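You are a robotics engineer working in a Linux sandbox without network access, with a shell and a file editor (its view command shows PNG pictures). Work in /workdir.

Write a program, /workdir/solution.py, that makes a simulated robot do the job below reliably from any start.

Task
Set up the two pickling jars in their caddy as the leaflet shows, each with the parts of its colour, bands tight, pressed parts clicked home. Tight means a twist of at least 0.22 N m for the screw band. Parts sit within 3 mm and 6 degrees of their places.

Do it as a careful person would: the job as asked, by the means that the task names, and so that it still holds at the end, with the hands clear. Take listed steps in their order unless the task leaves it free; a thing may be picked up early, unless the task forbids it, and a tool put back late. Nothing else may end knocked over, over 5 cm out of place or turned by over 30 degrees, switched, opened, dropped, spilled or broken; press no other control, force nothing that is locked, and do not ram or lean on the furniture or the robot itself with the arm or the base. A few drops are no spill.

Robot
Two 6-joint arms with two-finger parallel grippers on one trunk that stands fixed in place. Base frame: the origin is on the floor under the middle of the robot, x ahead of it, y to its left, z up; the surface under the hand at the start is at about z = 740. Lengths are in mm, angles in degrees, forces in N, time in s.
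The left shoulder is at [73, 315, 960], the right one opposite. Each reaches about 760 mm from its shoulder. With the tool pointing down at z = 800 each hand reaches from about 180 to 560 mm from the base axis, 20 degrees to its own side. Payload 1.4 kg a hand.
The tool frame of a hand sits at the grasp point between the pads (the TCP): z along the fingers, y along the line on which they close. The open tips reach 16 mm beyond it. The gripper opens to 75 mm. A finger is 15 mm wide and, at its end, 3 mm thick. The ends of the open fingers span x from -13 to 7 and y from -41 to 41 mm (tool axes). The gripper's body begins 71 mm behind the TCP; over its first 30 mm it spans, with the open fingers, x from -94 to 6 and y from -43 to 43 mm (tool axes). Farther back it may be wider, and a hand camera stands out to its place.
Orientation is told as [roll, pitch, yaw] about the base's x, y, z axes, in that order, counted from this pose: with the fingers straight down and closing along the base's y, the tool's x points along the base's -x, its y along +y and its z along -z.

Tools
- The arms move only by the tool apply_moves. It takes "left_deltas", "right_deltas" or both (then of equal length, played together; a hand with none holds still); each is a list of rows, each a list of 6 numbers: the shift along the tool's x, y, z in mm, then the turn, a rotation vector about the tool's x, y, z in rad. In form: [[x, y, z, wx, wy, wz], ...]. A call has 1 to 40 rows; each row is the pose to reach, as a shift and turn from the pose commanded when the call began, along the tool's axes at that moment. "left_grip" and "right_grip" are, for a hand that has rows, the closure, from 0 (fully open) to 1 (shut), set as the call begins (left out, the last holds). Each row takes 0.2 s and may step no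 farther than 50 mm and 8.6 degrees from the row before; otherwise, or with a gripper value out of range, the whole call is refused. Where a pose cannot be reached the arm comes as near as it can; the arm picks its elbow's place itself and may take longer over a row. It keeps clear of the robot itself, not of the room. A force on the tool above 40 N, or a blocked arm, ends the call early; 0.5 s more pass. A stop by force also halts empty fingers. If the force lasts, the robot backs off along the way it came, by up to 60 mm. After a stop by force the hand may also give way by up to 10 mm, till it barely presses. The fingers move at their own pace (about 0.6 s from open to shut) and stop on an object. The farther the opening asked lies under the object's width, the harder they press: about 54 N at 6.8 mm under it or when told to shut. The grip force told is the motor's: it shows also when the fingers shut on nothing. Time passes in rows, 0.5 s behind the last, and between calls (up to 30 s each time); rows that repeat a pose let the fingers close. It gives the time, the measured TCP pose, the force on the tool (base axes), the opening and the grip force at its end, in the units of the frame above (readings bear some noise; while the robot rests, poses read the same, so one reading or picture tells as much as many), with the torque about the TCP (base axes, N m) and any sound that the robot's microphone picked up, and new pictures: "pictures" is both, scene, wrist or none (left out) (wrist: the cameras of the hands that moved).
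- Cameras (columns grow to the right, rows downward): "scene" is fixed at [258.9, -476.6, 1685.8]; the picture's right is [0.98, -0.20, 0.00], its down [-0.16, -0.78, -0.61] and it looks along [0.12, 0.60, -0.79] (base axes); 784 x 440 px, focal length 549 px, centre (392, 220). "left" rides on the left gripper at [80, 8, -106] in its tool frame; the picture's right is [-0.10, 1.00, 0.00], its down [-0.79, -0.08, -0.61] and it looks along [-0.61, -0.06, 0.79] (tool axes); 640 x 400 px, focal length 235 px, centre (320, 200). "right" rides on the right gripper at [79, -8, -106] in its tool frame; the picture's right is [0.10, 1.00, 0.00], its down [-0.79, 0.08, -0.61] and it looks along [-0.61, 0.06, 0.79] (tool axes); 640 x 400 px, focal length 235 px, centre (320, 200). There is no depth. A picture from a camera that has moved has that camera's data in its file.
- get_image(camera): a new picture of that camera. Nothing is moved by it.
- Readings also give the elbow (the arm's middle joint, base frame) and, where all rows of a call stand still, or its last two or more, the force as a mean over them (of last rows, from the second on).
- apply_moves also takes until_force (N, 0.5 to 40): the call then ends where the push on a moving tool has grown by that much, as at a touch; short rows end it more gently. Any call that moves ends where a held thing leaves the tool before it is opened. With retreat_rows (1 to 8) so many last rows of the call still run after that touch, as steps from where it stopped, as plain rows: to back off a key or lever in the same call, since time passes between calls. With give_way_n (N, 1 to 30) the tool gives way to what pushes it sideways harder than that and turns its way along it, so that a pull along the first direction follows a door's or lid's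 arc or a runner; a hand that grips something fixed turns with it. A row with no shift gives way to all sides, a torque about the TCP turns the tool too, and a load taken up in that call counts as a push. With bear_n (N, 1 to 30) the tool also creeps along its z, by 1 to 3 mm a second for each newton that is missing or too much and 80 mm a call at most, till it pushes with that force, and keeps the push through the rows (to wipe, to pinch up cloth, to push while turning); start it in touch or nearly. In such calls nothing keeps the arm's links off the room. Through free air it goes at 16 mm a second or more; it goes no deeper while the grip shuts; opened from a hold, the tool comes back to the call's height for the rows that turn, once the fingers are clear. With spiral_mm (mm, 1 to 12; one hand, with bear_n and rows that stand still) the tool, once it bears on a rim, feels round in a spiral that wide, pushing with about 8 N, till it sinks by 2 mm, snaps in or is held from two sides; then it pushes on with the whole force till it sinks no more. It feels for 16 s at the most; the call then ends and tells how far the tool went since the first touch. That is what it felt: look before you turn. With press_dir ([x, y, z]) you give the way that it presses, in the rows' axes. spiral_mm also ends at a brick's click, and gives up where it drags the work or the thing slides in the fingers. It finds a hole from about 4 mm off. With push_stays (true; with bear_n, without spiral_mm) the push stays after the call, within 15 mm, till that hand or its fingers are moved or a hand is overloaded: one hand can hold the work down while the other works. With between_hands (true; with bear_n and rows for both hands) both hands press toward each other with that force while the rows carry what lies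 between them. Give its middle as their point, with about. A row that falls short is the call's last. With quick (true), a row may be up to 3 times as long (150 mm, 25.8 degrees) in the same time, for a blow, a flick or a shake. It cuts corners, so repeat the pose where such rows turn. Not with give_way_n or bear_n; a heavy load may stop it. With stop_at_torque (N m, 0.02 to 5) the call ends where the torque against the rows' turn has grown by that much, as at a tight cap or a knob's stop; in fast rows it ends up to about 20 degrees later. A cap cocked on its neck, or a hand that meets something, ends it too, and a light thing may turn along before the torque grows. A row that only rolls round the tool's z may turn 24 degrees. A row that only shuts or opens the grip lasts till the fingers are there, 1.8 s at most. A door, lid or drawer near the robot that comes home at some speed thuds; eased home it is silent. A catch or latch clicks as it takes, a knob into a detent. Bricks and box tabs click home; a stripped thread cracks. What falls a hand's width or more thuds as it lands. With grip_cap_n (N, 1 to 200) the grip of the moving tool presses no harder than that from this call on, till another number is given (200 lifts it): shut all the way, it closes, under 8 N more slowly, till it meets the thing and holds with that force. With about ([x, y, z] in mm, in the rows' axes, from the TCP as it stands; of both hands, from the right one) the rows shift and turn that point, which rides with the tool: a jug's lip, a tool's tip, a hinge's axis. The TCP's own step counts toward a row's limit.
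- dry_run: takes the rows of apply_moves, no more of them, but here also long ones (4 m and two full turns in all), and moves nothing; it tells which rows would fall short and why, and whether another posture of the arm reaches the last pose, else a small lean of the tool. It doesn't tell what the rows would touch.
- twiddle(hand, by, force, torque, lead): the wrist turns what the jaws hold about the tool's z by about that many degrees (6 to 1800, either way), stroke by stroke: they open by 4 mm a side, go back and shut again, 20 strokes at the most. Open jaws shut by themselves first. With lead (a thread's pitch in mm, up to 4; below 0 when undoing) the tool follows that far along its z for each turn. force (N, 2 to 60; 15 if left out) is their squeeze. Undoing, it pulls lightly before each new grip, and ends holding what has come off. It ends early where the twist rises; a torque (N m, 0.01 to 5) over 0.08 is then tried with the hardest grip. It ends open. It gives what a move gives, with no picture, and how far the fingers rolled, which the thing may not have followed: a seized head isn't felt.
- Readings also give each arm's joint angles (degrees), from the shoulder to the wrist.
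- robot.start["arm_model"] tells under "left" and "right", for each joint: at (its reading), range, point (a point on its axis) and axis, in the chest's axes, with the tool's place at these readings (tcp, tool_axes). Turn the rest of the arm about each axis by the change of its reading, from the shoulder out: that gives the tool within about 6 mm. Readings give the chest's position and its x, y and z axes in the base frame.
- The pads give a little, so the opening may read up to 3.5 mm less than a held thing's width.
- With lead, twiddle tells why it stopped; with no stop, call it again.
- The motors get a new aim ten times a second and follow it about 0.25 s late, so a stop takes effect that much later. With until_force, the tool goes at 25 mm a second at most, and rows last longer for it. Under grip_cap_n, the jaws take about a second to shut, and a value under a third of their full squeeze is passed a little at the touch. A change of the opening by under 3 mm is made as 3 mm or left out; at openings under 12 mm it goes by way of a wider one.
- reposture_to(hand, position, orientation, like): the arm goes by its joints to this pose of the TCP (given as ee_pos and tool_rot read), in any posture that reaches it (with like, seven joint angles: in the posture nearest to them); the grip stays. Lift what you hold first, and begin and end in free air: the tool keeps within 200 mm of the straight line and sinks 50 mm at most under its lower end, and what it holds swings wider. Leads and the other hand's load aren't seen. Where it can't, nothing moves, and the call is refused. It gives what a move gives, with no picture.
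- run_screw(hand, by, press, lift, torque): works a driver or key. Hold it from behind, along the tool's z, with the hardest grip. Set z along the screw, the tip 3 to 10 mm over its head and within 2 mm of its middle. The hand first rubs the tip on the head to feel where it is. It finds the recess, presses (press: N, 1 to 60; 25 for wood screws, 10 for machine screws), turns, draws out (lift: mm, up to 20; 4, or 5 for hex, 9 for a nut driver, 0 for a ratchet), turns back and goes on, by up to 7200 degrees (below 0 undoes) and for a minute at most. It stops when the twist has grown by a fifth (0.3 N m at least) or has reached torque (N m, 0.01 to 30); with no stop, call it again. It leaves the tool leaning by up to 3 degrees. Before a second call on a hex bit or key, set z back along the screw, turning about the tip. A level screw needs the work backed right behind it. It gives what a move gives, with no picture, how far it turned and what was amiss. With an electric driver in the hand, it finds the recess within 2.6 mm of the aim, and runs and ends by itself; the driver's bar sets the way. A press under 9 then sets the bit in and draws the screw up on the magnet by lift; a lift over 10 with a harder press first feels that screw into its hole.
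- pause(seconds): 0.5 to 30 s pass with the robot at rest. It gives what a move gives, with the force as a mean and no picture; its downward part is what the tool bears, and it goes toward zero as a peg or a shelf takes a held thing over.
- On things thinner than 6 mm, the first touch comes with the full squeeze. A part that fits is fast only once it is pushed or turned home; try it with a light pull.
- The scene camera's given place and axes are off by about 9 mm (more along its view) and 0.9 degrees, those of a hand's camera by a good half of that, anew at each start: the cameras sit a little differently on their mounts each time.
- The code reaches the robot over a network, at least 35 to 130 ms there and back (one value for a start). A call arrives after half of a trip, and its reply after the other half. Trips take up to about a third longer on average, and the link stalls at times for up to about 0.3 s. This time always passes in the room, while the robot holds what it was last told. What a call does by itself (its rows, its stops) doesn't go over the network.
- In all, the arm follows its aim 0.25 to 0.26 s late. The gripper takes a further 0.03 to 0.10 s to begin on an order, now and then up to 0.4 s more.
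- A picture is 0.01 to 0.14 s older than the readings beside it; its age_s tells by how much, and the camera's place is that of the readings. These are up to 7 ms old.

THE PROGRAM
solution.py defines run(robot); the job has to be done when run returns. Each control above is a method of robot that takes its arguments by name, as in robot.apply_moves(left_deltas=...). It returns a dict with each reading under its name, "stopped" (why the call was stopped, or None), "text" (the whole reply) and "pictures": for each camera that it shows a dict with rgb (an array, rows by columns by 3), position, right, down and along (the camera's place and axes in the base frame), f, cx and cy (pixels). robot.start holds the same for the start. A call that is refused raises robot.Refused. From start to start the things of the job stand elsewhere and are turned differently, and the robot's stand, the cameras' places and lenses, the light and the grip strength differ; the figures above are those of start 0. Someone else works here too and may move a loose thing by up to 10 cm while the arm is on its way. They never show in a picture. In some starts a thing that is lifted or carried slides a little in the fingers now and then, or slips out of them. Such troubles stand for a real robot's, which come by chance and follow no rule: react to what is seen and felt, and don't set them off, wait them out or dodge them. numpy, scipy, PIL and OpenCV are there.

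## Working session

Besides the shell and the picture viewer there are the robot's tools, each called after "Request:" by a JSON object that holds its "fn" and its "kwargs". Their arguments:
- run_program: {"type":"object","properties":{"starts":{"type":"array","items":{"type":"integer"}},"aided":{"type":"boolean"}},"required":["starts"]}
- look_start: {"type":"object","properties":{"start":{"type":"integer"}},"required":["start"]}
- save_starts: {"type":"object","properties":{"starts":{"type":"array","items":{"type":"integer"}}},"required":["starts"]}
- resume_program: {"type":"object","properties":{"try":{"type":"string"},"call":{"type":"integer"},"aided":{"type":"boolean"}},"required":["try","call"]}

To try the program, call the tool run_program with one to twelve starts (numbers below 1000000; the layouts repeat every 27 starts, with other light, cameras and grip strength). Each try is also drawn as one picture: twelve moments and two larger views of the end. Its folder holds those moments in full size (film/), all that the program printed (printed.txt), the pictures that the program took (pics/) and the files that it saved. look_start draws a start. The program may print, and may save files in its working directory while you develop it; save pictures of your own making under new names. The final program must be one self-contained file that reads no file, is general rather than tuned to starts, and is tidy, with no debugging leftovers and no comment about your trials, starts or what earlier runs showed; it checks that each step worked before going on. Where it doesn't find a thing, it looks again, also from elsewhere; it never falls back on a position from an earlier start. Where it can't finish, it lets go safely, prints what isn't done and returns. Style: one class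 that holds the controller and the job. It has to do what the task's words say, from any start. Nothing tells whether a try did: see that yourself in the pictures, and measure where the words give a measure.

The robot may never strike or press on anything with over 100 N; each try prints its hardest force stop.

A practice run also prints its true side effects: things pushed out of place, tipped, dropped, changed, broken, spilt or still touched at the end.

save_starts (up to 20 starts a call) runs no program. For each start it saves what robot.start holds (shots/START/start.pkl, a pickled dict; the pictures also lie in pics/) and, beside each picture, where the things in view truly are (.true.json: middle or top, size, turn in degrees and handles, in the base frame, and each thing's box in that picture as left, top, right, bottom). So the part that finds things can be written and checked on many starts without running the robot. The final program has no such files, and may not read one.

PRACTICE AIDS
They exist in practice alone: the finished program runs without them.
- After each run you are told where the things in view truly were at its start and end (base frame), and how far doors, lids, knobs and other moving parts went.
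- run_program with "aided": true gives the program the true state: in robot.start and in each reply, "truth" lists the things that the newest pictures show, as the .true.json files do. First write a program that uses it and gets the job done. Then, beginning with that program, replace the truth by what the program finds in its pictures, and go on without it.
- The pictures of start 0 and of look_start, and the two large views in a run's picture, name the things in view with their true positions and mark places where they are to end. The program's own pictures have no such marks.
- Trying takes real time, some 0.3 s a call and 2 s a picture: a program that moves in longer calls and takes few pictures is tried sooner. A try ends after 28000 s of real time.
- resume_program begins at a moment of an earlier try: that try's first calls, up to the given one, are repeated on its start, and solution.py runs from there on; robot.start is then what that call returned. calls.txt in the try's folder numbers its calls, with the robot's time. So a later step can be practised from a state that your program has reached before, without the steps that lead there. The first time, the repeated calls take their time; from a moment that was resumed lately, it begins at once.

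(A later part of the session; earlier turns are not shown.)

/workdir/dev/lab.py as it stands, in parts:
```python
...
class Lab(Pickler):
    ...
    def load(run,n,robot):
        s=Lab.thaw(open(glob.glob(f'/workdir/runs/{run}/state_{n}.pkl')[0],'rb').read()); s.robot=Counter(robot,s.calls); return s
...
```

```bash
cd /workdir; cat dev/lab.py dev/ed.py dev/sum.sh dev/show.py dev/sv.py dev/crop.py; ls runs | tail -30; ls dev
```

```text
"""Development wrapper: logs, keeps pictures with overlays, pickles the state for resume_program."""
import os
os.environ['OMP_NUM_THREADS']=os.environ['OPENBLAS_NUM_THREADS']='1'
import sys, pickle, time, traceback, zlib
sys.path.insert(0,'/workdir/dev')
from show import *
class Counter:
    def __init__(s,robot,n=0): s.r=robot; s.n=n; s.start=robot.start; s.Refused=robot.Refused; s.last=None; s.t=0
    def __getattr__(s,name):
        f=getattr(s.r,name)
        def g(**kw):
            s.n+=1; rep=f(**kw); s.last=rep; s.t=rep.get("t",s.t)
            extra=[l for l in rep['text'].split('\n') if not l.startswith(('t:','left_','right_','chest','left joints','right joints','stops so far'))]
            if extra and name!='get_image': log(f'   [{s.n}]',' | '.join(extra)[:300])
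            return rep
        return g
def log(*a):
    with open('log.txt','a') as f: print(*a,file=f)
def name(t): return f"{(t.jar or '')[:1]}.{t.kind}"
def off(c,t):
    T=c.offset(t); return f"{T[:3,3].round(1)} tilt {np.degrees(np.arccos(min(T[2,2],1))):.1f}"
def traced(fn):
    def g(s,*a,**k):
        n=s.robot.n; r=getattr(Pickler,fn)(s,*a,**k); arm=s.active
        if fn!='settle' or s.verbose>1: log(f'  {fn} [{n}-{s.robot.n}]',*[x for x in a if isinstance(x,(int,float))],'off '+off(s,arm.held) if arm.held and length(s.offset(arm.held)[:3,3])<70 else '','F',arm.force.round(1),'Mz',arm.moment[2],'w',arm.opening,*([r] if isinstance(r,(bool,np.bool_)) else []))
        return r
    return g
class Lab(Pickler):
    verbose=1
    def state(s):
        r=s.robot; s.robot=None; s.calls=r.n; F=[t.form for t in s.things]
        for t in s.things: t.form=None
        b=pickle.dumps(s); s.robot=r
        for t,f in zip(s.things,F): t.form=f
        return b
    def save(s,tag): open(f'state_{s.robot.n}.pkl','wb').write(s.state()); log(f'== {tag} at call {s.robot.n} t {s.robot.t} real {time.time()%1e5:.0f}')
    @staticmethod
    def thaw(b):
        s=pickle.loads(b)
        for t in s.things: t.form=SHAPES[t.kind]
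        for a in s.arms: a.fingers.form=SHAPES['fingers']
        if not hasattr(s,"chance"): s.chance=np.random.default_rng(0)
        return s
    @staticmethod
    def load(run,n,robot):
        s=Lab.thaw(open(glob.glob(f'/workdir/runs/{run}/state_{n}.pkl')[0],'rb').read()); s.robot=Counter(robot,s.calls); return s
    def new_view(s,arm,picture):
        if s.robot is not None and hasattr(s.robot,'n'):
            pic=dict(picture); pic['rgb']=cv2.imencode('.png',pic['rgb'])[1]
            pickle.dump((zlib.compress(s.state(),1),arm.side,pic),open(f'look_{s.robot.n}.pkl','wb'))
        return super().new_view(arm,picture)
    def look(s,arm):
        was=[t.known for t in s.things]; v=super().look(arm); n=s.robot.n
        tcp=s.pose(arm)[:3,3]; near=[t for t in s.things if t.seen is False or t.seen and length(apply(s.pose(t),t.form.middle[None])[0]-tcp)<90]
        log(f'   look {n}:',*[f"{name(t)}{'' if t.seen else '!'}({t.fitted.count},{t.fitted.coloured:.2f},{t.fitted.support:.2f})" for t in near if t.fitted], *(['off',off(s,arm.held)] if arm.held and length(s.offset(arm.held)[:3,3])<70 else []),
            *[f"{'FOUND' if t.known else 'LOST'} {name(t)} {s.pose(t)[:3,3].round()}" for t,w in zip(s.things,was) if t.known!=w])
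        return v
    def glide(s,arm,goal,*a,**k):
        rep=super().glide(arm,goal,*a,**k); T=s.pose(arm)
        if s.verbose>1: log(f'    glide {s.robot.n} miss',T[:3,3]-goal[:3,3],np.degrees(length(pose_to_step(inverse(T)@goal)[3:])).round(1),'F',arm.force)
        return rep
    def plan(s,thing,away=False):
        t=time.process_time(); leg=super().plan(thing,away); T=s.pose(thing)@leg.grasp
        f=lambda T:f"{T[:3,3].round()} yaw {np.degrees(heading(T[:3,1]))-90:.0f} lean {np.degrees(np.arctan2(T[2,0],-T[2,2])):.0f}"
        log(f' plan {name(thing)} {leg.arm.side} cost {leg.cost:.1f} {f(T) if not leg.arm.held else "held"} -> {"RELAY" if leg.spot is not None else "seat"} {f(leg.tool)} ({time.process_time()-t:.1f}s)'); return leg
    def survey(s):
        if s.caddy.known: return
        super().survey(); log('survey missing',[name(t) for t in s.missing()],'table',s.table_edges[:,2],*[f'{name(t)}{s.pose(t)[:2,3].round()}' for t in s.things],[t.faces.round(1) for t in s.things[:2]])
    def advance(s,thing):
        s.save(name(thing))
        try: return super().advance(thing)
        except Mishap as e: log(f'MISHAP [{s.robot.n}] {name(thing)}: {e}',[f.name for f in traceback.extract_tb(e.__traceback__)][2:]); raise
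    def pin(s,thing): log(f' DONE {name(thing)} {off(s,thing)}',thing.faces.round(1) if thing.kind=='jar' else ''); super().pin(thing)
    def inspect(s,point,*a): log('  inspect',point.round()); super().inspect(point,*a)
    def get(s,kind,jar=None): return next(t for t in s.things if t.kind==kind and t.jar==jar)
    def work(s):
        super().work(); s.save('end'); log('cpu',time.process_time())
    for fn in ('bear','press','tight','tighten','leave','close_on','insert','set_down','recover','settle'): locals()[fn]=traced(fn)
def replay(run,n):
    b,side,pic=pickle.load(open(glob.glob(f'/workdir/runs/{run}/look_{n}.pkl')[0],'rb')); c=Lab.thaw(zlib.decompress(b)); pic['rgb']=cv2.imdecode(pic['rgb'],1)
    arm=c.arms[SIDES.index(side)]; v=c.new_view(arm,pic); return c,arm,v
def sub(f,a,b,n=1):
    s=open(f'/workdir/src/{f}.py').read(); assert s.count(a)>=1,(f,a); assert n==0 or s.count(a)==n,(f,a,s.count(a)); open(f'/workdir/src/{f}.py','w').write(s.replace(a,b))
def between(f,a,b,new):
    s=open(f'/workdir/src/{f}.py').read(); i=s.index(a); j=s.index(b,i+1) if b else len(s); open(f'/workdir/src/{f}.py','w').write(s[:i]+new+s[j:])
#!/bin/sh
# sum.sh RUN : mishaps and oddities of each start
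for d in /workdir/runs/$1_start*; do echo "#### $(basename $d) $(tail -2 $d/log.txt | tr '\n' ' ') | $(tail -1 $d/printed.txt)"; grep -E 'MISHAP|LOST|FOUND|out of reach|stopped|survey missing \[.[^]]|heard.*(thud|crack)' $d/log.txt | sed -E 's/^ +look ([0-9]+):.*((LOST|FOUND).*)/  look \1 \2/; s/ table \[.*//; s/; the commanded pose is now the measured one//' | cut -c1-${2:-170} | head -${3:-25}; done
import numpy as np, cv2, json, glob
import job; from job import *
np.set_printoptions(precision=2,suppress=True,linewidth=200)
def overlay(c,view,k=2,gamma=.75):
    cam=c.recall(view); im=cv2.resize((255*(view.rgb/255.)**gamma).astype(np.uint8),None,fx=k,fy=k,interpolation=cv2.INTER_CUBIC)
    def dots(uv,col):
        for p in uv: cv2.circle(im,tuple(np.rint((p+.5)*k-.5).astype(int).tolist()),1 if k>2 else 0,col,-1)
    for t in c.things+([view.arm.fingers] if view.opening>74 else []):
        if getattr(t,'known',True):
            A=inverse(cam)@c.pose(t); eye=inverse(A)[:3,3]
            X,_=edges(view,t.form,A); ok=c.visible(view,t,X,A)
            dots(project(view,apply(A,X[ok])),{True:(0,255,255),False:(255,0,0),None:(255,255,0)}[getattr(t,'seen',True)])
    if c.leaflet is not None:
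        X=np.vstack([np.linspace(a,b,50) for a,b in zip(LEAFLET,np.roll(LEAFLET,1,0))]); P=apply(inverse(cam)@c.leaflet,X); dots(project(view,P[in_sight(view,P)]),(0,0,255))
    X=MAP[abs(c.on_table(MAP))<5] if len(c.table_edges) else MAP[0,:0]; P=apply(inverse(cam),X); dots(project(view,P[in_sight(view,P)]),(255,0,255))
    return np.ascontiguousarray(im[::-1,::-1])
def sheet(ims,cols,path='/workdir/v/a.png'):
    ims=list(ims)
    while len(ims)%cols: ims.append(ims[0]*0)
    cv2.imwrite(path,np.vstack([np.hstack(ims[i:i+cols]) for i in range(0,len(ims),cols)])[...,::-1])
NAMES={'jar caddy':('caddy',None),'cabbage jar':('jar','purple'),'carrot jar':('jar','orange'),'pickle weight':('weight',None),'float bell':('bell',None),'wooden tamper':('tamper',None),'screw band':('band',None),'airlock rest':('block',None)}
for col in COLOURS:
    for n,k in (('jar lid','lid'),('grommet','grommet'),('airlock','airlock'),('dust cap','cap')): NAMES[f'{col} {n}']=(k,col)
def truth(start):
    out={}
    for f in glob.glob(f'/workdir/shots/{start%27}/pics/*.true.json'):
        for t in json.load(open(f))['things']: out[(t['name'],tuple(t['centre']))]=t
    return list(out.values())
def compare(c,things):
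    A=[];B=[];N=[];Y=[]
    for t in things:
        if t['name'] not in NAMES: print('??',t['name']); continue
        cand=[x for x in c.things if x.known and (x.kind,None if x.kind in PLAIN else x.jar)==NAMES[t['name']]]
        if not cand: print('MISSING',t['name'],t['centre']); continue
        mids=[apply(c.pose(x),x.form.middle[None])[0] for x in cand]; i=np.argmin([length(m-t['centre']) for m in mids])
        if length(mids[i]-t['centre'])>45: print('WRONG',t['name'],t['centre'],mids[i]); continue
        A.append(mids[i]);B.append(t['centre']);N.append(t['name']); T=c.pose(cand[i])
        if cand[i].kind in('jar','caddy','airlock'): Y.append((t['name'],np.degrees(heading(-T[:3,2] if cand[i].kind=='airlock' else T[:3,0]))-t['yaw'],cand[i].faces.round(1).tolist() if cand[i].kind=='jar' else ''))
    A=np.array(A)[:,:2]@[1,1j];B=np.array(B)[:,:2]@[1,1j]; a=np.angle(np.sum((B-B.mean())*np.conj(A-A.mean()))); E=abs((A-A.mean())*np.exp(1j*a)-(B-B.mean()))
    print(f'  shift {abs(A.mean()-B.mean()):.1f} rot {np.degrees(a):.2f} rms {np.sqrt((E**2).mean()):.2f} max {E.max():.1f} {N[E.argmax()]};',*[f'{n.split()[0][:3]}.{n.split()[-1][:3]} {(y+np.degrees(a)+180)%360-180:.0f}{f}' for n,y,f in Y])
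# sv.py RUN : replays the survey of a Lab run with the present code, draws overlays
from lab import *
def survey_views(run):
    first=min(int(f.split('_')[-1][:-4]) for f in glob.glob(f'/workdir/runs/{run}/state_*.pkl'))
    ns=sorted(n for n in (int(f.split('_')[-1][:-4]) for f in glob.glob(f'/workdir/runs/{run}/look_*.pkl')) if n<=first)
    c=None; views=[]
    for n in ns:
        b,side,pic=pickle.load(open(f'/workdir/runs/{run}/look_{n}.pkl','rb')); s=Lab.thaw(zlib.decompress(b)); pic['rgb']=cv2.imdecode(pic['rgb'],1)
        if c is None:
            c=s
            for a in c.arms: a.green=np.array([0,-.18,4.7])
            for t in c.things: t.sought=False
        i=SIDES.index(side); a=c.arms[i]; c.assume(a,s.arms[i].q,s.arms[i].slack); a.opening=s.arms[i].opening
        views.append(c.new_view(a,pic))
    return c,views
if __name__=='__main__':
    run=sys.argv[1]; c,views=survey_views(run); c.make_sense(views); compare(c,truth(int(run.split('start')[1])))
    print([name(t) for t in c.missing()],*[f'{name(t)}{c.pose(t)[:2,3].round()}' for t in c.things])
    ims=[]
    for v in views: c.observe_all(v); ims.append(overlay(c,v,1))
    sheet(ims,3)
# crop.py RUN x,y,w,h[,k] N...   overlays of looks, replayed with the present code
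from lab import *
box=list(map(int,sys.argv[2].split(','))); k=box[4] if len(box)>4 else 3; ims=[]
for n in sys.argv[3:]:
    run,n=n.split(':') if ':' in n else (sys.argv[1],n)
    c,arm,v=replay(run,n); c.observe_all(v); c.follow_changes(v)
    im=overlay(c,v,k)[box[1]:box[1]+box[3],box[0]:box[0]+box[2]].copy(); cv2.putText(im,n,(5,20),0,.7,(255,255,255),2); ims.append(im)
sheet(ims,min(len(ims),max(1,1930//box[2])))
014_start4
015_start4
016_start4
017_start4
018_start4
019_start4
020_start1
020_start4
021_start1
021_start4
022_start1
022_start2
023_start1
024_start1
024_start13
024_start19
024_start2
024_start25
024_start3
024_start6
024_start7
025_start0
025_start1
025_start2
025_start3
025_start4
025_start5
025_start6
025_start7
025_start8
__pycache__
arm1.py
arm2.py
arm3.py
arm4.py
ba.pkl
ba.py
cal1.py
close.py
crop.py
ed.py
ex.py
fing.py
geo.json
id1.py
id2.py
id3.py
id4.py
job.py
k2.py
keep.py
keep2.py
kin.py
lab.py
labels.pkl
o0.txt
o27.txt
poses_005_start0.pkl
poses_005_start27.pkl
show.py
sum.sh
sv.py
t1.py
t2.py
t_dbg.py
t_dbg2.py
t_f.py
t_jar.py
t_jar2.py
t_jar3.py
t_label.py
t_label2.py
t_pre.py
t_survey.py
t_w.py
vis.py
```

View /workdir/start0/pics/000_scene.png

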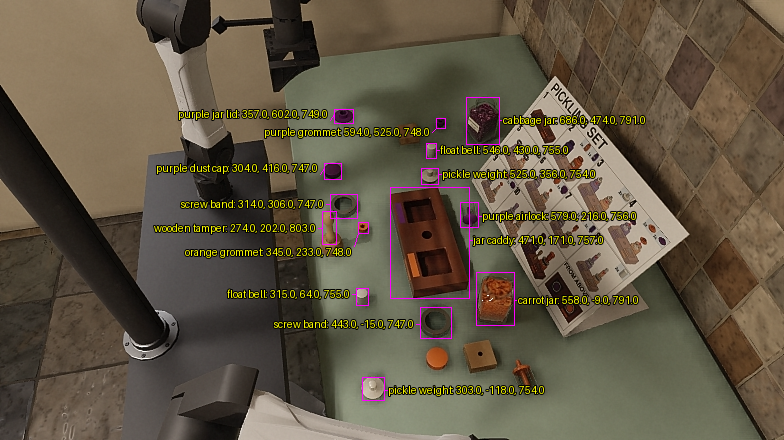

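```bash
cd /workdir; grep -n -B6 -A14 -E 'left the|slip|leaves' runs/024_start6/log.txt | cut -c1-260 | head -60; echo ......; grep -n -B6 -A14 -E 'left the|slip|leaves' runs/024_start25/log.txt | cut -c1-260 | head -60; grep -h -oE 'stopped[^|]*' runs/0*/log.txt | sed -E 's/[0-9.]+/N/g' | sort | uniq -c | sort -rn | head
```

```text
169- plan o.band right cost 8.9 [ 518. -149.  862.] yaw 84 lean -10 -> seat [ 517. -153.  862.] yaw 12 lean -10 (1.8s)
170-   look 439: o.lid(90,1.00,0.41) o.band(207,0.95,0.90)
171-   look 441: o.jar(133,0.50,0.49) o.lid!(102,0.59,0.32) o.band(206,0.88,0.95)
172-  close_on [441-445] off [-0.1 -1.8 -0.5] tilt 0.4 F [ 2.2  0.7 -0.2] Mz -0.03 w 57.2
173-   look 447: o.jar(131,0.56,0.50) o.lid!(138,0.59,0.21) o.band(258,0.76,0.82) off [-0.6 -1.8 17.2] tilt 0.4
174- plan o.band right cost 4.2 held -> seat [ 514. -149.  859.] yaw 12 lean -10 (0.0s)
175:   [448] stopped in row 14 (right hand): the held thing left the tool; the commanded pose is now the measured one
176:MISHAP [448] o.band: stopped in row 14 (right hand): the held thing left the tool; the commanded pose is now the measured one ['g', 'insert', 'travel', 'follow', 'send']
177-  recover [448-452]  F [-2.5  0.1 -0.5] Mz 0.03 w 75.0
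178-== o.band at call 452 t 753.5 real 71864
179-  inspect [ 526. -139.  740.]
180-   look 454: o.jar!(130,0.42,0.29) o.lid!(150,0.35,0.18)
181-  inspect [ 526. -139.  740.]
182-   look 456: o.jar!(130,0.39,0.31) o.lid!(145,0.41,0.20)
183-  inspect [ 526. -139.  740.]
184-   look 458: o.lid!(99,0.49,0.30)
185-  inspect [ 300. -680.  740.]
186-   look 460:
187-  inspect [ 600. -680.  740.]
188-   look 462:
189-  inspect [ 300. -460.  740.]
190-   look 464:
--
541- plan p.grommet right cost 3.2 [360. 192. 766.] yaw 60 lean -25 -> seat [ 576. -268.  884.] yaw -5 lean -25 (0.1s)
542-   look 847: p.grommet(81,1.00,0.83)
543-   look 850: p.grommet(94,1.00,0.77)
544-  close_on [850-856]  F [-0.3  0.1  0. ] Mz 0.0 w 18.3
545-   look 858: p.grommet(80,0.56,0.44)
546- plan p.grommet right cost 1.8 held -> seat [ 577. -268.  886.] yaw -5 lean -26 (0.0s)
547:   [859] stopped in row 11 (right hand): the held thing left the tool; the commanded pose is now the measured one
548:MISHAP [859] p.grommet: stopped in row 11 (right hand): the held thing left the tool; the commanded pose is now the measured one ['g', 'insert', 'travel', 'follow', 'send']
549-  recover [859-863]  F [-2.3 -1.9 -0.9] Mz -0.03 w 74.8
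550-== p.grommet at call 863 t 2103.3 real 72554
551-  inspect [512.  26. 740.]
552-   look 865: o.jar!(70,0.14,0.24) o.lid!(123,0.11,0.15) FOUND p.grommet [506.  79. 740.]
553- plan p.grommet left cost 8.8 [503.  79. 766.] yaw 0 lean -10 -> RELAY [318.   2. 766.] yaw -48 lean -10 (2.2s)
554-   look 869: o.jar!(38,1.00,0.31) p.grommet!(69,0.63,0.19) p.airlock(217,0.96,0.52) .block(83,0.96,0.98)
555-   look 870: o.jar!(40,1.00,0.33) p.grommet!(68,0.76,0.28) p.airlock(217,0.95,0.51) .block(81,0.97,0.98)
556-MISHAP [870] p.grommet: it isn't seen where it was ['pick', 'sight']
557-  recover [870-874]  F [ 1.4 -0.6  0.5] Mz 0.02 w 53.5
558-== p.grommet at call 874 t 2129.6 real 72571
559-  inspect [506.  79. 740.]
560-   look 876:
561-  inspect [506.  79. 740.]
562-   look 879: o.jar!(36,1.00,0.34)
--
605-   look 935: o.jar!(26,1.00,0.29) p.grommet!(67,0.54,0.27) p.airlock(253,0.95,0.57) .block(60,0.89,0.94)
606-   look 936: p.grommet!(60,0.53,0.27) p.airlock(252,0.95,0.58) .block(60,0.89,0.94)
607-MISHAP [936] p.grommet: it isn't seen where it was ['lift', 'sight']
608-  recover [936-938]  F [-0.9  0.5 -0.6] Mz 0.03 w 17.4
609-== p.grommet at call 938 t 2299.8 real 72674
610- plan p.grommet left cost 7.3 held -> RELAY [318.   2. 765.] yaw -48 lean -10 (2.0s)
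611:   [939] stopped in row 15 (left hand): the held thing left the tool; the commanded pose is now the measured one
612:MISHAP [939] p.grommet: stopped in row 15 (left hand): the held thing left the tool; the commanded pose is now the measured one ['g', 'set_down', 'travel', 'follow', 'send']
613-  recover [939-943]  F [-0.6  0.2 -1.3] Mz -0.01 w 75.0
614-== p.grommet at call 943 t 2311.0 real 72685
615-  inspect [405.  18. 740.]
616-   look 945: o.jar!(169,0.45,0.30) o.lid!(111,0.15,0.23) o.airlock!(15,0.00,0.07) FOUND p.grommet [435.  16. 740.]
617- plan p.grommet right cost 2.3 [432.  13. 767.] yaw 45 lean -20 -> seat [ 577. -268.  884.] yaw -5 lean -20 (0.1s)
618-   look 949: p.grommet(78,0.98,0.46)
......
89- DONE o.weight [-0.1  0.8  1.1] tilt 2.9 
90-== p.lid at call 221 t 321.0 real 71264
91- plan p.lid left cost 4.5 [440. -14. 765.] yaw -30 lean -40 -> seat [606.  23. 872.] yaw -20 lean -40 (0.1s)
92-   look 225: p.lid(178,1.00,0.77) p.grommet(98,1.00,0.83)
93-   look 228: p.lid(196,0.97,0.67) p.grommet(118,0.99,0.79)
94-  close_on [228-231]  F [0.  0.  1.8] Mz -0.01 w 22.2
95:   [232] stopped in row 5 (left hand): the held thing left the tool; the commanded pose is now the measured one
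96:MISHAP [232] p.lid: stopped in row 5 (left hand): the held thing left the tool; the commanded pose is now the measured one ['lift', 'glide', 'glide', 'follow', 'send']
97-  recover [232-236]  F [-0.4 -0.1 -0.4] Mz -0.02 w 74.8
98-== p.lid at call 236 t 350.2 real 71284
99-  inspect [444. -16. 740.]
100-   look 239: .block!(12,0.29,0.33) FOUND p.lid [444. -17. 740.]
101- plan p.lid left cost 4.5 [438. -14. 765.] yaw -30 lean -40 -> seat [606.  24. 872.] yaw -20 lean -40 (0.1s)
102-   look 243: p.lid(178,0.99,0.82) p.grommet(90,1.00,0.83)
103-   look 245: p.lid(196,0.95,0.71) p.grommet(117,0.99,0.81)
104-  close_on [245-249]  F [-0.8  0.7  2.3] Mz 0.0 w 21.5
105-   look 251: p.lid(190,0.82,0.62) p.grommet(98,1.00,0.81)
106- plan p.lid left cost 2.9 held -> seat [606.  23. 873.] yaw -20 lean -40 (0.0s)
107-   look 253: p.lid(188,0.80,0.67) off [ 3.5  0.5 25.3] tilt 0.5
108-   look 259: p.jar(232,0.57,0.46) p.lid(186,0.79,0.69) off [0.8 1.3 6.7] tilt 0.3
109-   look 264: p.jar(226,0.55,0.51) p.lid(180,0.77,0.68) off [0.  0.3 6.4] tilt 0.2
110-  bear [265-267] 6 off [-0.  -0.4 -0.5] tilt 0.2 F [-4.2  1.2  0.2] Mz 0.01 w 21.5
      9 stopped in row N (right hand): the torque grew by the amount asked; the commanded pose is now the measured one
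      4 stopped in row N (left hand): the torque grew by the amount asked; the commanded pose is now the measured one
      3 stopped in row N (left hand): the held thing left the tool; the commanded pose is now the measured one
      2 stopped in row N (right hand): the held thing left the tool; the commanded pose is now the measured one ['g', 'insert', 'travel', 'follow', 'send']
      2 stopped in row N (right hand): the held thing left the tool; the commanded pose is now the measured one
      1 stopped in row N (left hand): the held thing left the tool; the commanded pose is now the measured one ['pick', 'g', 'close_on', 'grip', 'send']
      1 stopped in row N (left hand): the held thing left the tool; the commanded pose is now the measured one ['lift', 'glide', 'glide', 'follow', 'send']
      1 stopped in row N (left hand): the held thing left the tool; the commanded pose is now the measured one ['g', 'set_down', 'travel', 'follow', 'send']
      1 stopped in row N (left hand): the arm was blocked; the commanded pose is now the measured one ['g', 'insert', '<genexpr>', 'sink', 'g', 'bear', 'send']
      1 stopped in row N (left hand): the arm was blocked; the commanded pose is now the measured one
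```

```bash
cd /workdir; cut -c1-220 runs/021_start4/log.txt | grep -v '^   look' | head -150
```

```text
survey missing [] table [ 680. -200.  670.  910.] p.jar[335. 263.] o.jar[ 359. -299.] p.weight[302.  -3.] o.weight[ 247. -207.] p.lid[535. 201.] o.lid[306. 119.] p.band[386. 397.] o.band[ 253. -402.] p.grommet[332.  50.]
== o.jar at call 28 t 64.0 real 68139
 plan o.jar right cost 0.0 [ 357. -299.  845.] yaw -9 lean -10 -> seat [441. -61. 855.] yaw 38 lean -10 (0.1s)
  close_on [34-37]  F [-0.8  0.   0.7] Mz 0.01 w 49.6
 plan o.jar right cost 0.0 held -> seat [442. -60. 853.] yaw 38 lean -10 (0.0s)
  bear [49-51] 3 off [ 1.4 -1.9 -0. ] tilt 0.2 F [-1.1 -1.3 -1.6] Mz 0.0 w 49.6
  bear [51-53] 2 off [ 1.3 -1.9 -0.1] tilt 0.1 F [-1.6 -0.3 -0.9] Mz 0.01 w 49.6
  insert [39-53] off [ 1.3 -1.9 -0.1] tilt 0.1 F [-1.6 -0.3 -0.9] Mz 0.01 w 49.6
  leave [53-57]  F [ 0.5 -0.1 -0.6] Mz 0.02 w 59.6
== o.jar at call 57 t 115.2 real 68177
 DONE o.jar [ 0.5 -0.7 -0.1] tilt 1.9 [ 4.  -3.1  0.  -4. ]
== p.jar at call 57 t 115.2 real 68177
 plan p.jar left cost 1.5 [334. 269. 844.] yaw -92 lean -5 -> seat [423.  74. 855.] yaw 38 lean -5 (0.1s)
  close_on [63-69]  F [-0.3  0.   0.2] Mz -0.02 w 50.7
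 plan p.jar left cost 0.9 held -> seat [423.  74. 853.] yaw 38 lean -1 (0.0s)
  bear [94-96] 3 off [-2.4 -2.8  3.4] tilt 0.9 F [-2.7  1.1 -3.7] Mz -0.04 w 50.7
  bear [98-100] 2 off [-0.5 -1.6  1.3] tilt 0.3 F [ 1.1 -0.4 -1.3] Mz 0.03 w 50.5
  insert [71-100] off [-0.5 -1.6  1.3] tilt 0.3 F [ 1.1 -0.4 -1.3] Mz 0.03 w 50.5
  leave [100-104]  F [-0.2  0.5 -1.1] Mz 0.01 w 60.6
== p.jar at call 104 t 180.4 real 68225
 DONE p.jar [-0.6 -2.1  0.6] tilt 0.3 [ 3. -4. -4. -4.]
== o.weight at call 104 t 180.4 real 68225
 plan o.weight right cost 0.3 [ 245. -210.  772.] yaw 60 lean -20 -> seat [439. -61. 855.] yaw 37 lean -20 (0.1s)
  close_on [110-114]  F [ 0.2 -0.2  2.1] Mz 0.02 w 12.7
 plan o.weight right cost 0.0 held -> seat [439. -61. 855.] yaw 37 lean -21 (0.0s)
  bear [124-126] 3 off [-0.8  2.4 28.3] tilt 0.8 F [-2.4 -0.6  1.8] Mz 0.0 w 12.7
  bear [126-128] 6 off [-1.   2.  28.3] tilt 0.9 F [-1.6 -0.3  2.9] Mz 0.03 w 12.7
  insert [116-144] off [ 0.2 -0.6  1.2] tilt 0.3 F [-0.6 -0.4  0.4] Mz 0.0 w 12.7
  leave [144-148]  F [ 0.9  0.2 -0.6] Mz 0.0 w 23.8
== o.weight at call 148 t 243.2 real 68275
 DONE o.weight [ 0.2 -1.1  1.8] tilt 0.6 
== p.weight at call 148 t 243.2 real 68275
 plan p.weight left cost 0.0 [299.  -0. 772.] yaw -45 lean -20 -> seat [421.  76. 856.] yaw -22 lean -20 (0.1s)
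  close_on [155-158]  F [-0.1  0.2  1.4] Mz 0.03 w 13.0
 plan p.weight left cost 0.0 held -> seat [421.  77. 855.] yaw -22 lean -21 (0.0s)
  bear [174-176] 3 off [-1.1 -0.5 22.2] tilt 0.2 F [ 1.1 -0.3 -0.2] Mz -0.01 w 12.9
  bear [177-179] 3 off [-1.1 -1.2 11.6] tilt 0.1 F [ 0.9  0.7 -0.6] Mz 0.01 w 12.9
  insert [160-182] off [-0.1  0.5  1. ] tilt 0.1 F [-1.1  0.3  0. ] Mz -0.03 w 12.9
  leave [182-186]  F [ 0.3 -0.2 -0.1] Mz 0.0 w 23.9
== p.weight at call 186 t 293.8 real 68316
 DONE p.weight [-0.4 -0.1  1.5] tilt 0.3 
== o.lid at call 186 t 293.8 real 68316
 plan o.lid right cost 1.4 [304. 116. 766.] yaw 60 lean -10 -> seat [438. -59. 873.] yaw 23 lean -10 (0.1s)
  close_on [192-196]  F [-0.1  0.   1.8] Mz -0.01 w 23.1
 plan o.lid right cost 1.4 held -> seat [438. -59. 874.] yaw 23 lean -12 (0.0s)
  bear [204-206] 6 off [0.1 1.1 1.1] tilt 0.4 F [0.5 1.3 0.9] Mz 0.0 w 23.1
  insert [198-206] off [0.1 1.1 1.1] tilt 0.4 F [0.5 1.3 0.9] Mz 0.0 w 23.1
  leave [206-210]  F [-0.9 -1.  -1.4] Mz -0.02 w 34.2
== o.lid at call 210 t 334.0 real 68347
 DONE o.lid [0.2 0.4 0.9] tilt 0.6 
== p.lid at call 210 t 334.0 real 68347
 plan p.lid left cost 1.4 [532. 200. 766.] yaw -15 lean -10 -> seat [421.  76. 873.] yaw -22 lean -10 (0.1s)
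  close_on [217-223]  F [-2.6  0.7  2. ] Mz -0.01 w 23.0
 plan p.lid left cost 1.0 held -> seat [421.  77. 875.] yaw -22 lean -9 (0.0s)
  bear [232-234] 6 off [0.1 0.5 0.7] tilt 0.3 F [-0.3  0.6 -1.5] Mz 0.04 w 22.8
  insert [225-234] off [0.1 0.5 0.7] tilt 0.3 F [-0.3  0.6 -1.5] Mz 0.04 w 22.8
  leave [234-238]  F [-0.7  0.3 -0.3] Mz 0.03 w 33.7
== p.lid at call 238 t 375.1 real 68381
 DONE p.lid [-0.1 -0.1  0.9] tilt 0.4 
== o.band at call 238 t 375.1 real 68381
 plan o.band right cost 4.5 [ 252. -400.  759.] yaw -60 lean -10 -> seat [438. -59. 862.] yaw 23 lean -10 (0.1s)
  close_on [244-248]  F [-0.4 -0.2  0.8] Mz -0.01 w 56.8
 plan o.band right cost 4.3 held -> seat [438. -59. 861.] yaw 23 lean -11 (0.0s)
  bear [260-262] 3 off [-1.6  1.4 12.2] tilt 0.7 F [-0.4 -0.4 -0.7] Mz 0.03 w 56.8
  bear [262-264] 6 off [-0.3 -0.4  7.2] tilt 0.2 F [0.8 0.1 0.5] Mz 0.01 w 56.6
  bear [264-266] 4 off [-0.3 -0.4  6.8] tilt 0.2 F [-1.5 -0.4  0.3] Mz 0.0 w 56.6
  insert [250-266] off [-0.3 -0.4  6.8] tilt 0.2 F [-1.5 -0.4  0.3] Mz 0.0 w 56.6
  close_on [273-277] off [1.4 0.4 4.7] tilt 0.6 F [-0.   0.6 -0.1] Mz -0.01 w 57.0
  close_on [284-290] off [1.2 0.4 3.6] tilt 0.3 F [-1.7 -1.1 -0.1] Mz -0.01 w 55.9
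  close_on [297-303] off [0.6 0.  2.3] tilt 0.4 F [-0.6 -0.8  0.4] Mz 0.03 w 56.6
  close_on [310-314] off [0.7 0.2 1. ] tilt 0.5 F [-0.8 -0.7 -0. ] Mz 0.0 w 57.0
   [316] stopped in row 28 (right hand): the torque grew by the amount asked; the commanded pose is now the measured one
  tight [316-320] off [1.1 0.5 0.1] tilt 0.4 F [ 0.2 -0.6  0.2] Mz 0.16 w 57.0 True
  tighten [266-320] off [1.1 0.5 0.1] tilt 0.4 F [ 0.2 -0.6  0.2] Mz 0.16 w 57.0
  leave [320-324]  F [ 1.1  0.7 -0.9] Mz 0.03 w 68.0
== o.band at call 324 t 541.2 real 68570
 DONE o.band [0.4 0.3 0.3] tilt 0.6 
== p.band at call 324 t 541.2 real 68570
 plan p.band left cost 4.4 [383. 396. 759.] yaw 15 lean -5 -> seat [423.  76. 862.] yaw -52 lean -5 (0.1s)
  close_on [331-334]  F [-0.7  0.2  1.3] Mz 0.02 w 56.0
 plan p.band left cost 4.3 held -> seat [422.  77. 861.] yaw -52 lean -5 (0.0s)
  bear [351-353] 4 off [-0.9 -0.3  6.4] tilt 0.1 F [ 0.6 -0.2  0.6] Mz -0.01 w 56.0
  insert [336-353] off [-0.9 -0.3  6.4] tilt 0.1 F [ 0.6 -0.2  0.6] Mz -0.01 w 56.0
  close_on [360-363] off [-2.5 -0.6  6.1] tilt 1.0 F [-0.4 -0.3  0.9] Mz 0.02 w 57.0
  close_on [370-376] off [-1.5  0.2  4.1] tilt 0.6 F [ 1.2 -0.9 -0.2] Mz -0.01 w 56.8
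  close_on [383-389] off [-1.2  0.2  2.8] tilt 0.3 F [ 0.2 -0.9  0.4] Mz -0.02 w 55.9
  close_on [396-400] off [-1.   0.2  1.3] tilt 0.4 F [ 0.3 -0.8  1.9] Mz 0.02 w 56.8
   [402] stopped in row 32 (left hand): the torque grew by the amount asked; the commanded pose is now the measured one
  tight [402-405] off [-2.  -0.7 -0.3] tilt 0.5 F [-0.5 -0.6  0. ] Mz 0.13 w 56.8 True
  tighten [353-405] off [-2.  -0.7 -0.3] tilt 0.5 F [-0.5 -0.6  0. ] Mz 0.13 w 56.8
  leave [405-409]  F [-0.5  0.5  0. ] Mz 0.01 w 67.9
== p.band at call 409 t 703.5 real 68793
 DONE p.band [-2.3  0.7  1.1] tilt 0.7 
== o.grommet at call 409 t 703.5 real 68793
 plan o.grommet right cost 1.9 [ 337. -176.  766.] yaw 45 lean -10 -> seat [439. -60. 885.] yaw 37 lean -11 (0.1s)
  close_on [415-421]  F [-0.2 -0.   0.1] Mz 0.04 w 17.4
 plan o.grommet right cost 2.0 held -> seat [438. -61. 884.] yaw 37 lean -11 (0.0s)
  bear [429-431] 3 off [ 0.9  0.6 -0.4] tilt 0.2 F [-1.5 -0.4  0.7] Mz -0.01 w 20.9
  bear [431-433] 5 off [ 1.3  0.4 -0.7] tilt 0.1 F [0.6 0.6 3.7] Mz 0.01 w 20.9
  insert [423-433] off [ 1.3  0.4 -0.7] tilt 0.1 F [0.6 0.6 3.7] Mz 0.01 w 20.9
   [437] heard: snap
  press [433-438] off [ 0.8  0.5 -1.7] tilt 0.4 F [-1.   0.3  0.8] Mz -0.01 w 20.2
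  leave [438-442]  F [-0.9 -0.2 -1.7] Mz -0.02 w 32.1
== o.grommet at call 442 t 758.8 real 68863
 DONE o.grommet [ 0.4 -0.2  0.3] tilt 0.7 
== p.grommet at call 442 t 758.8 real 68863
 plan p.grommet left cost 2.8 [331.  53. 766.] yaw -75 lean -10 -> seat [421.  76. 885.] yaw -24 lean -10 (0.1s)
  close_on [448-451]  F [-0.6  0.7  0.7] Mz 0.01 w 17.1
 plan p.grommet left cost 1.8 held -> seat [422.  76. 885.] yaw -24 lean -10 (0.0s)
  bear [467-469] 3 off [-0.1 -0.   2.7] tilt 0.2 F [-1.2  1.2 -0.3] Mz 0.0 w 20.2
  bear [469-471] 5 off [ 0.6  0.2 -0.4] tilt 0.1 F [ 0.  -0.7 -1.2] Mz 0.0 w 20.2
  insert [453-471] off [ 0.6  0.2 -0.4] tilt 0.1 F [ 0.  -0.7 -1.2] Mz 0.0 w 20.2
  press [471-479] off [0.4 0.1 0. ] tilt 0.5 F [0.1 0.1 0.3] Mz 0.0 w 19.7
  leave [479-483]  F [-1.3 -0.1 -0.1] Mz 0.02 w 31.6
== p.grommet at call 483 t 825.4 real 68962
 plan p.grommet left cost 3.7 [421.  78. 885.] yaw -25 lean -11 -> seat [421.  77. 885.] yaw -24 lean -10 (0.1s)
  close_on [488-494] off [ 0.   0.3 -0.2] tilt 0.1 F [ 0.2 -0.2  2. ] Mz -0.02 w 22.4
   [499] heard: snap
  press [494-500] off [-0.   0.8  0.5] tilt 0.4 F [ 0.   1.2 -0.8] Mz 0.0 w 19.9
  leave [500-504]  F [ 0.6  0.7 -0.9] Mz -0.04 w 31.9
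== p.grommet at call 504 t 855.6 real 69038
 DONE p.grommet [-0.3  0.4 -0.9] tilt 0.1 
== o.airlock at call 504 t 855.6 real 69038
 plan o.airlock right cost 4.4 [ 459. -224.  765.] yaw -94 lean 10 -> seat [435. -65. 899.] yaw 50 lean -81 (0.1s)
  close_on [511-517]  F [ 0.7 -0.2  0.1] Mz -0.07 w 30.9
 plan o.airlock right cost 3.0 held -> seat [436. -64. 899.] yaw 50 lean -80 (0.0s)
  insert [519-550] off [0.6 0.5 6.6] tilt 0.5 F [ 1.4  1.  -1.2] Mz -0.02 w 30.9
  leave [550-554]  F [ 0.   0.6 -0.3] Mz -0.02 w 43.0
== o.airlock at call 554 t 920.6 real 69117
 plan o.airlock right cost 0.2 [438. -61. 909.] yaw 35 lean -16 -> seat [438. -60. 907.] yaw 35 lean -15 (0.1s)
  close_on [560-566] off [-0.5 -0.1  2. ] tilt 0.2 F [ 0.4 -0.2  0. ] Mz 0.04 w 32.2
   [571] heard: snap
  press [566-572] off [-0.3 -0.1 -1.2] tilt 0.4 F [-1.4 -1.4  0.3] Mz 0.0 w 31.9
  leave [572-576]  F [-1.1 -0.8 -0.8] Mz -0.03 w 42.8
== o.airlock at call 576 t 956.4 real 69167
 DONE o.airlock [-0.7 -0.9  1.3] tilt 1.0 
== p.airlock at call 576 t 956.4 real 69167
 plan p.airlock left cost 3.7 [475. 410. 765.] yaw 65 lean 10 -> seat [415.  80. 899.] yaw -25 lean -80 (0.1s)
  close_on [583-589]  F [ 1.2  0.8 -0. ] Mz 0.01 w 30.9
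 plan p.airlock left cost 2.5 held -> seat [417.  79. 898.] yaw -25 lean -79 (0.0s)
  insert [591-629] off [ 0.3 -1.3  8. ] tilt 0.8 F [ 1.   0.7 -1.6] Mz 0.0 w 30.9
  leave [629-633]  F [-1.3  0.2 -0.5] Mz 0.03 w 42.8
== p.airlock at call 633 t 1026.7 real 69248
 plan p.airlock left cost 0.1 [421.  77. 909.] yaw -25 lean -15 -> seat [420.  77. 908.] yaw -26 lean -15 (0.1s)
  close_on [639-643] off [1.3 0.3 1.7] tilt 0.5 F [-1.   0.6 -0.1] Mz -0.01 w 30.9
   [648] heard: snap
  press [643-649] off [1.8 0.  0.9] tilt 0.6 F [ 1.6 -1.4  1.6] Mz -0.03 w 30.7
  leave [649-653]  F [ 1.   0.3 -0.5] Mz -0.01 w 42.7
== p.airlock at call 653 t 1061.4 real 69297
 DONE p.airlock [0.7 1.1 1.1] tilt 0.7 
```

```bash
cd /workdir; ls runs/024_start6 | grep -v -E 'look_|state_'; ls runs/024_start6/film; python3 - <<'E'
import json,glob
f=sorted(glob.glob('shots/6/pics/*.true.json'))[0]
print(json.dumps(json.load(open(f)))[:900])
E
```

```text
calls.txt
film
film.png
log.txt
pics
printed.txt
solution.py
00_0s.png
01_59s.png
02_132s.png
03_215s.png
04_337s.png
05_535s.png
06_877s.png
07_1093s.png
08_1360s.png
09_1691s.png
10_2098s.png
11_2523s.png
{"time_s": 0.0, "things": [{"name": "jar caddy", "centre": [552.0, -206.0, 757.0], "size": [250.0, 110.0, 34.0], "yaw": 118.0, "tilt": 0, "foot_top_z": [740.0, 774.0], "box": [183, 204, 309, 271]}, {"name": "cabbage jar", "centre": [608.0, 4.0, 791.0], "size": [58.0, 58.0, 102.0], "yaw": 102.0, "tilt": 0, "foot_top_z": [740.0, 842.0], "box": [332, 244, 368, 304]}, {"name": "pickle weight", "centre": [446.0, -27.0, 754.0], "size": [40.0, 40.0, 28.0], "yaw": -85.0, "tilt": 0, "foot_top_z": [740.0, 767.0], "box": [313, 189, 336, 210]}, {"name": "purple jar lid", "centre": [371.0, 17.0, 749.0], "size": [50.0, 50.0, 18.0], "yaw": 172.0, "tilt": 0, "foot_top_z":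 [740.0, 758.0], "box": [330, 145, 362, 174]}, {"name": "float bell", "centre": [329.0, 98.0, 755.0], "size": [22.0, 22.0, 30.0], "yaw": -151.0, "tilt": 0, "foot_top_z": [740.0, 770.0], "box": [392, 117, 414, 141]}, {"name": "carrot jar
```

```bash
cd /workdir; python3 - <<'E'
import cv2,numpy as np
a=[cv2.imread(f'runs/024_start6/film/{n}.png') for n in ('05_535s','06_877s','11_2523s')]
print(a[0].shape)
cv2.imwrite('v/a.png',np.hstack([cv2.resize(x[130:400,130:480],None,fx=1.8,fy=1.8,interpolation=cv2.INTER_CUBIC) for x in a]))
E
```

```text
(400, 640, 3)
```

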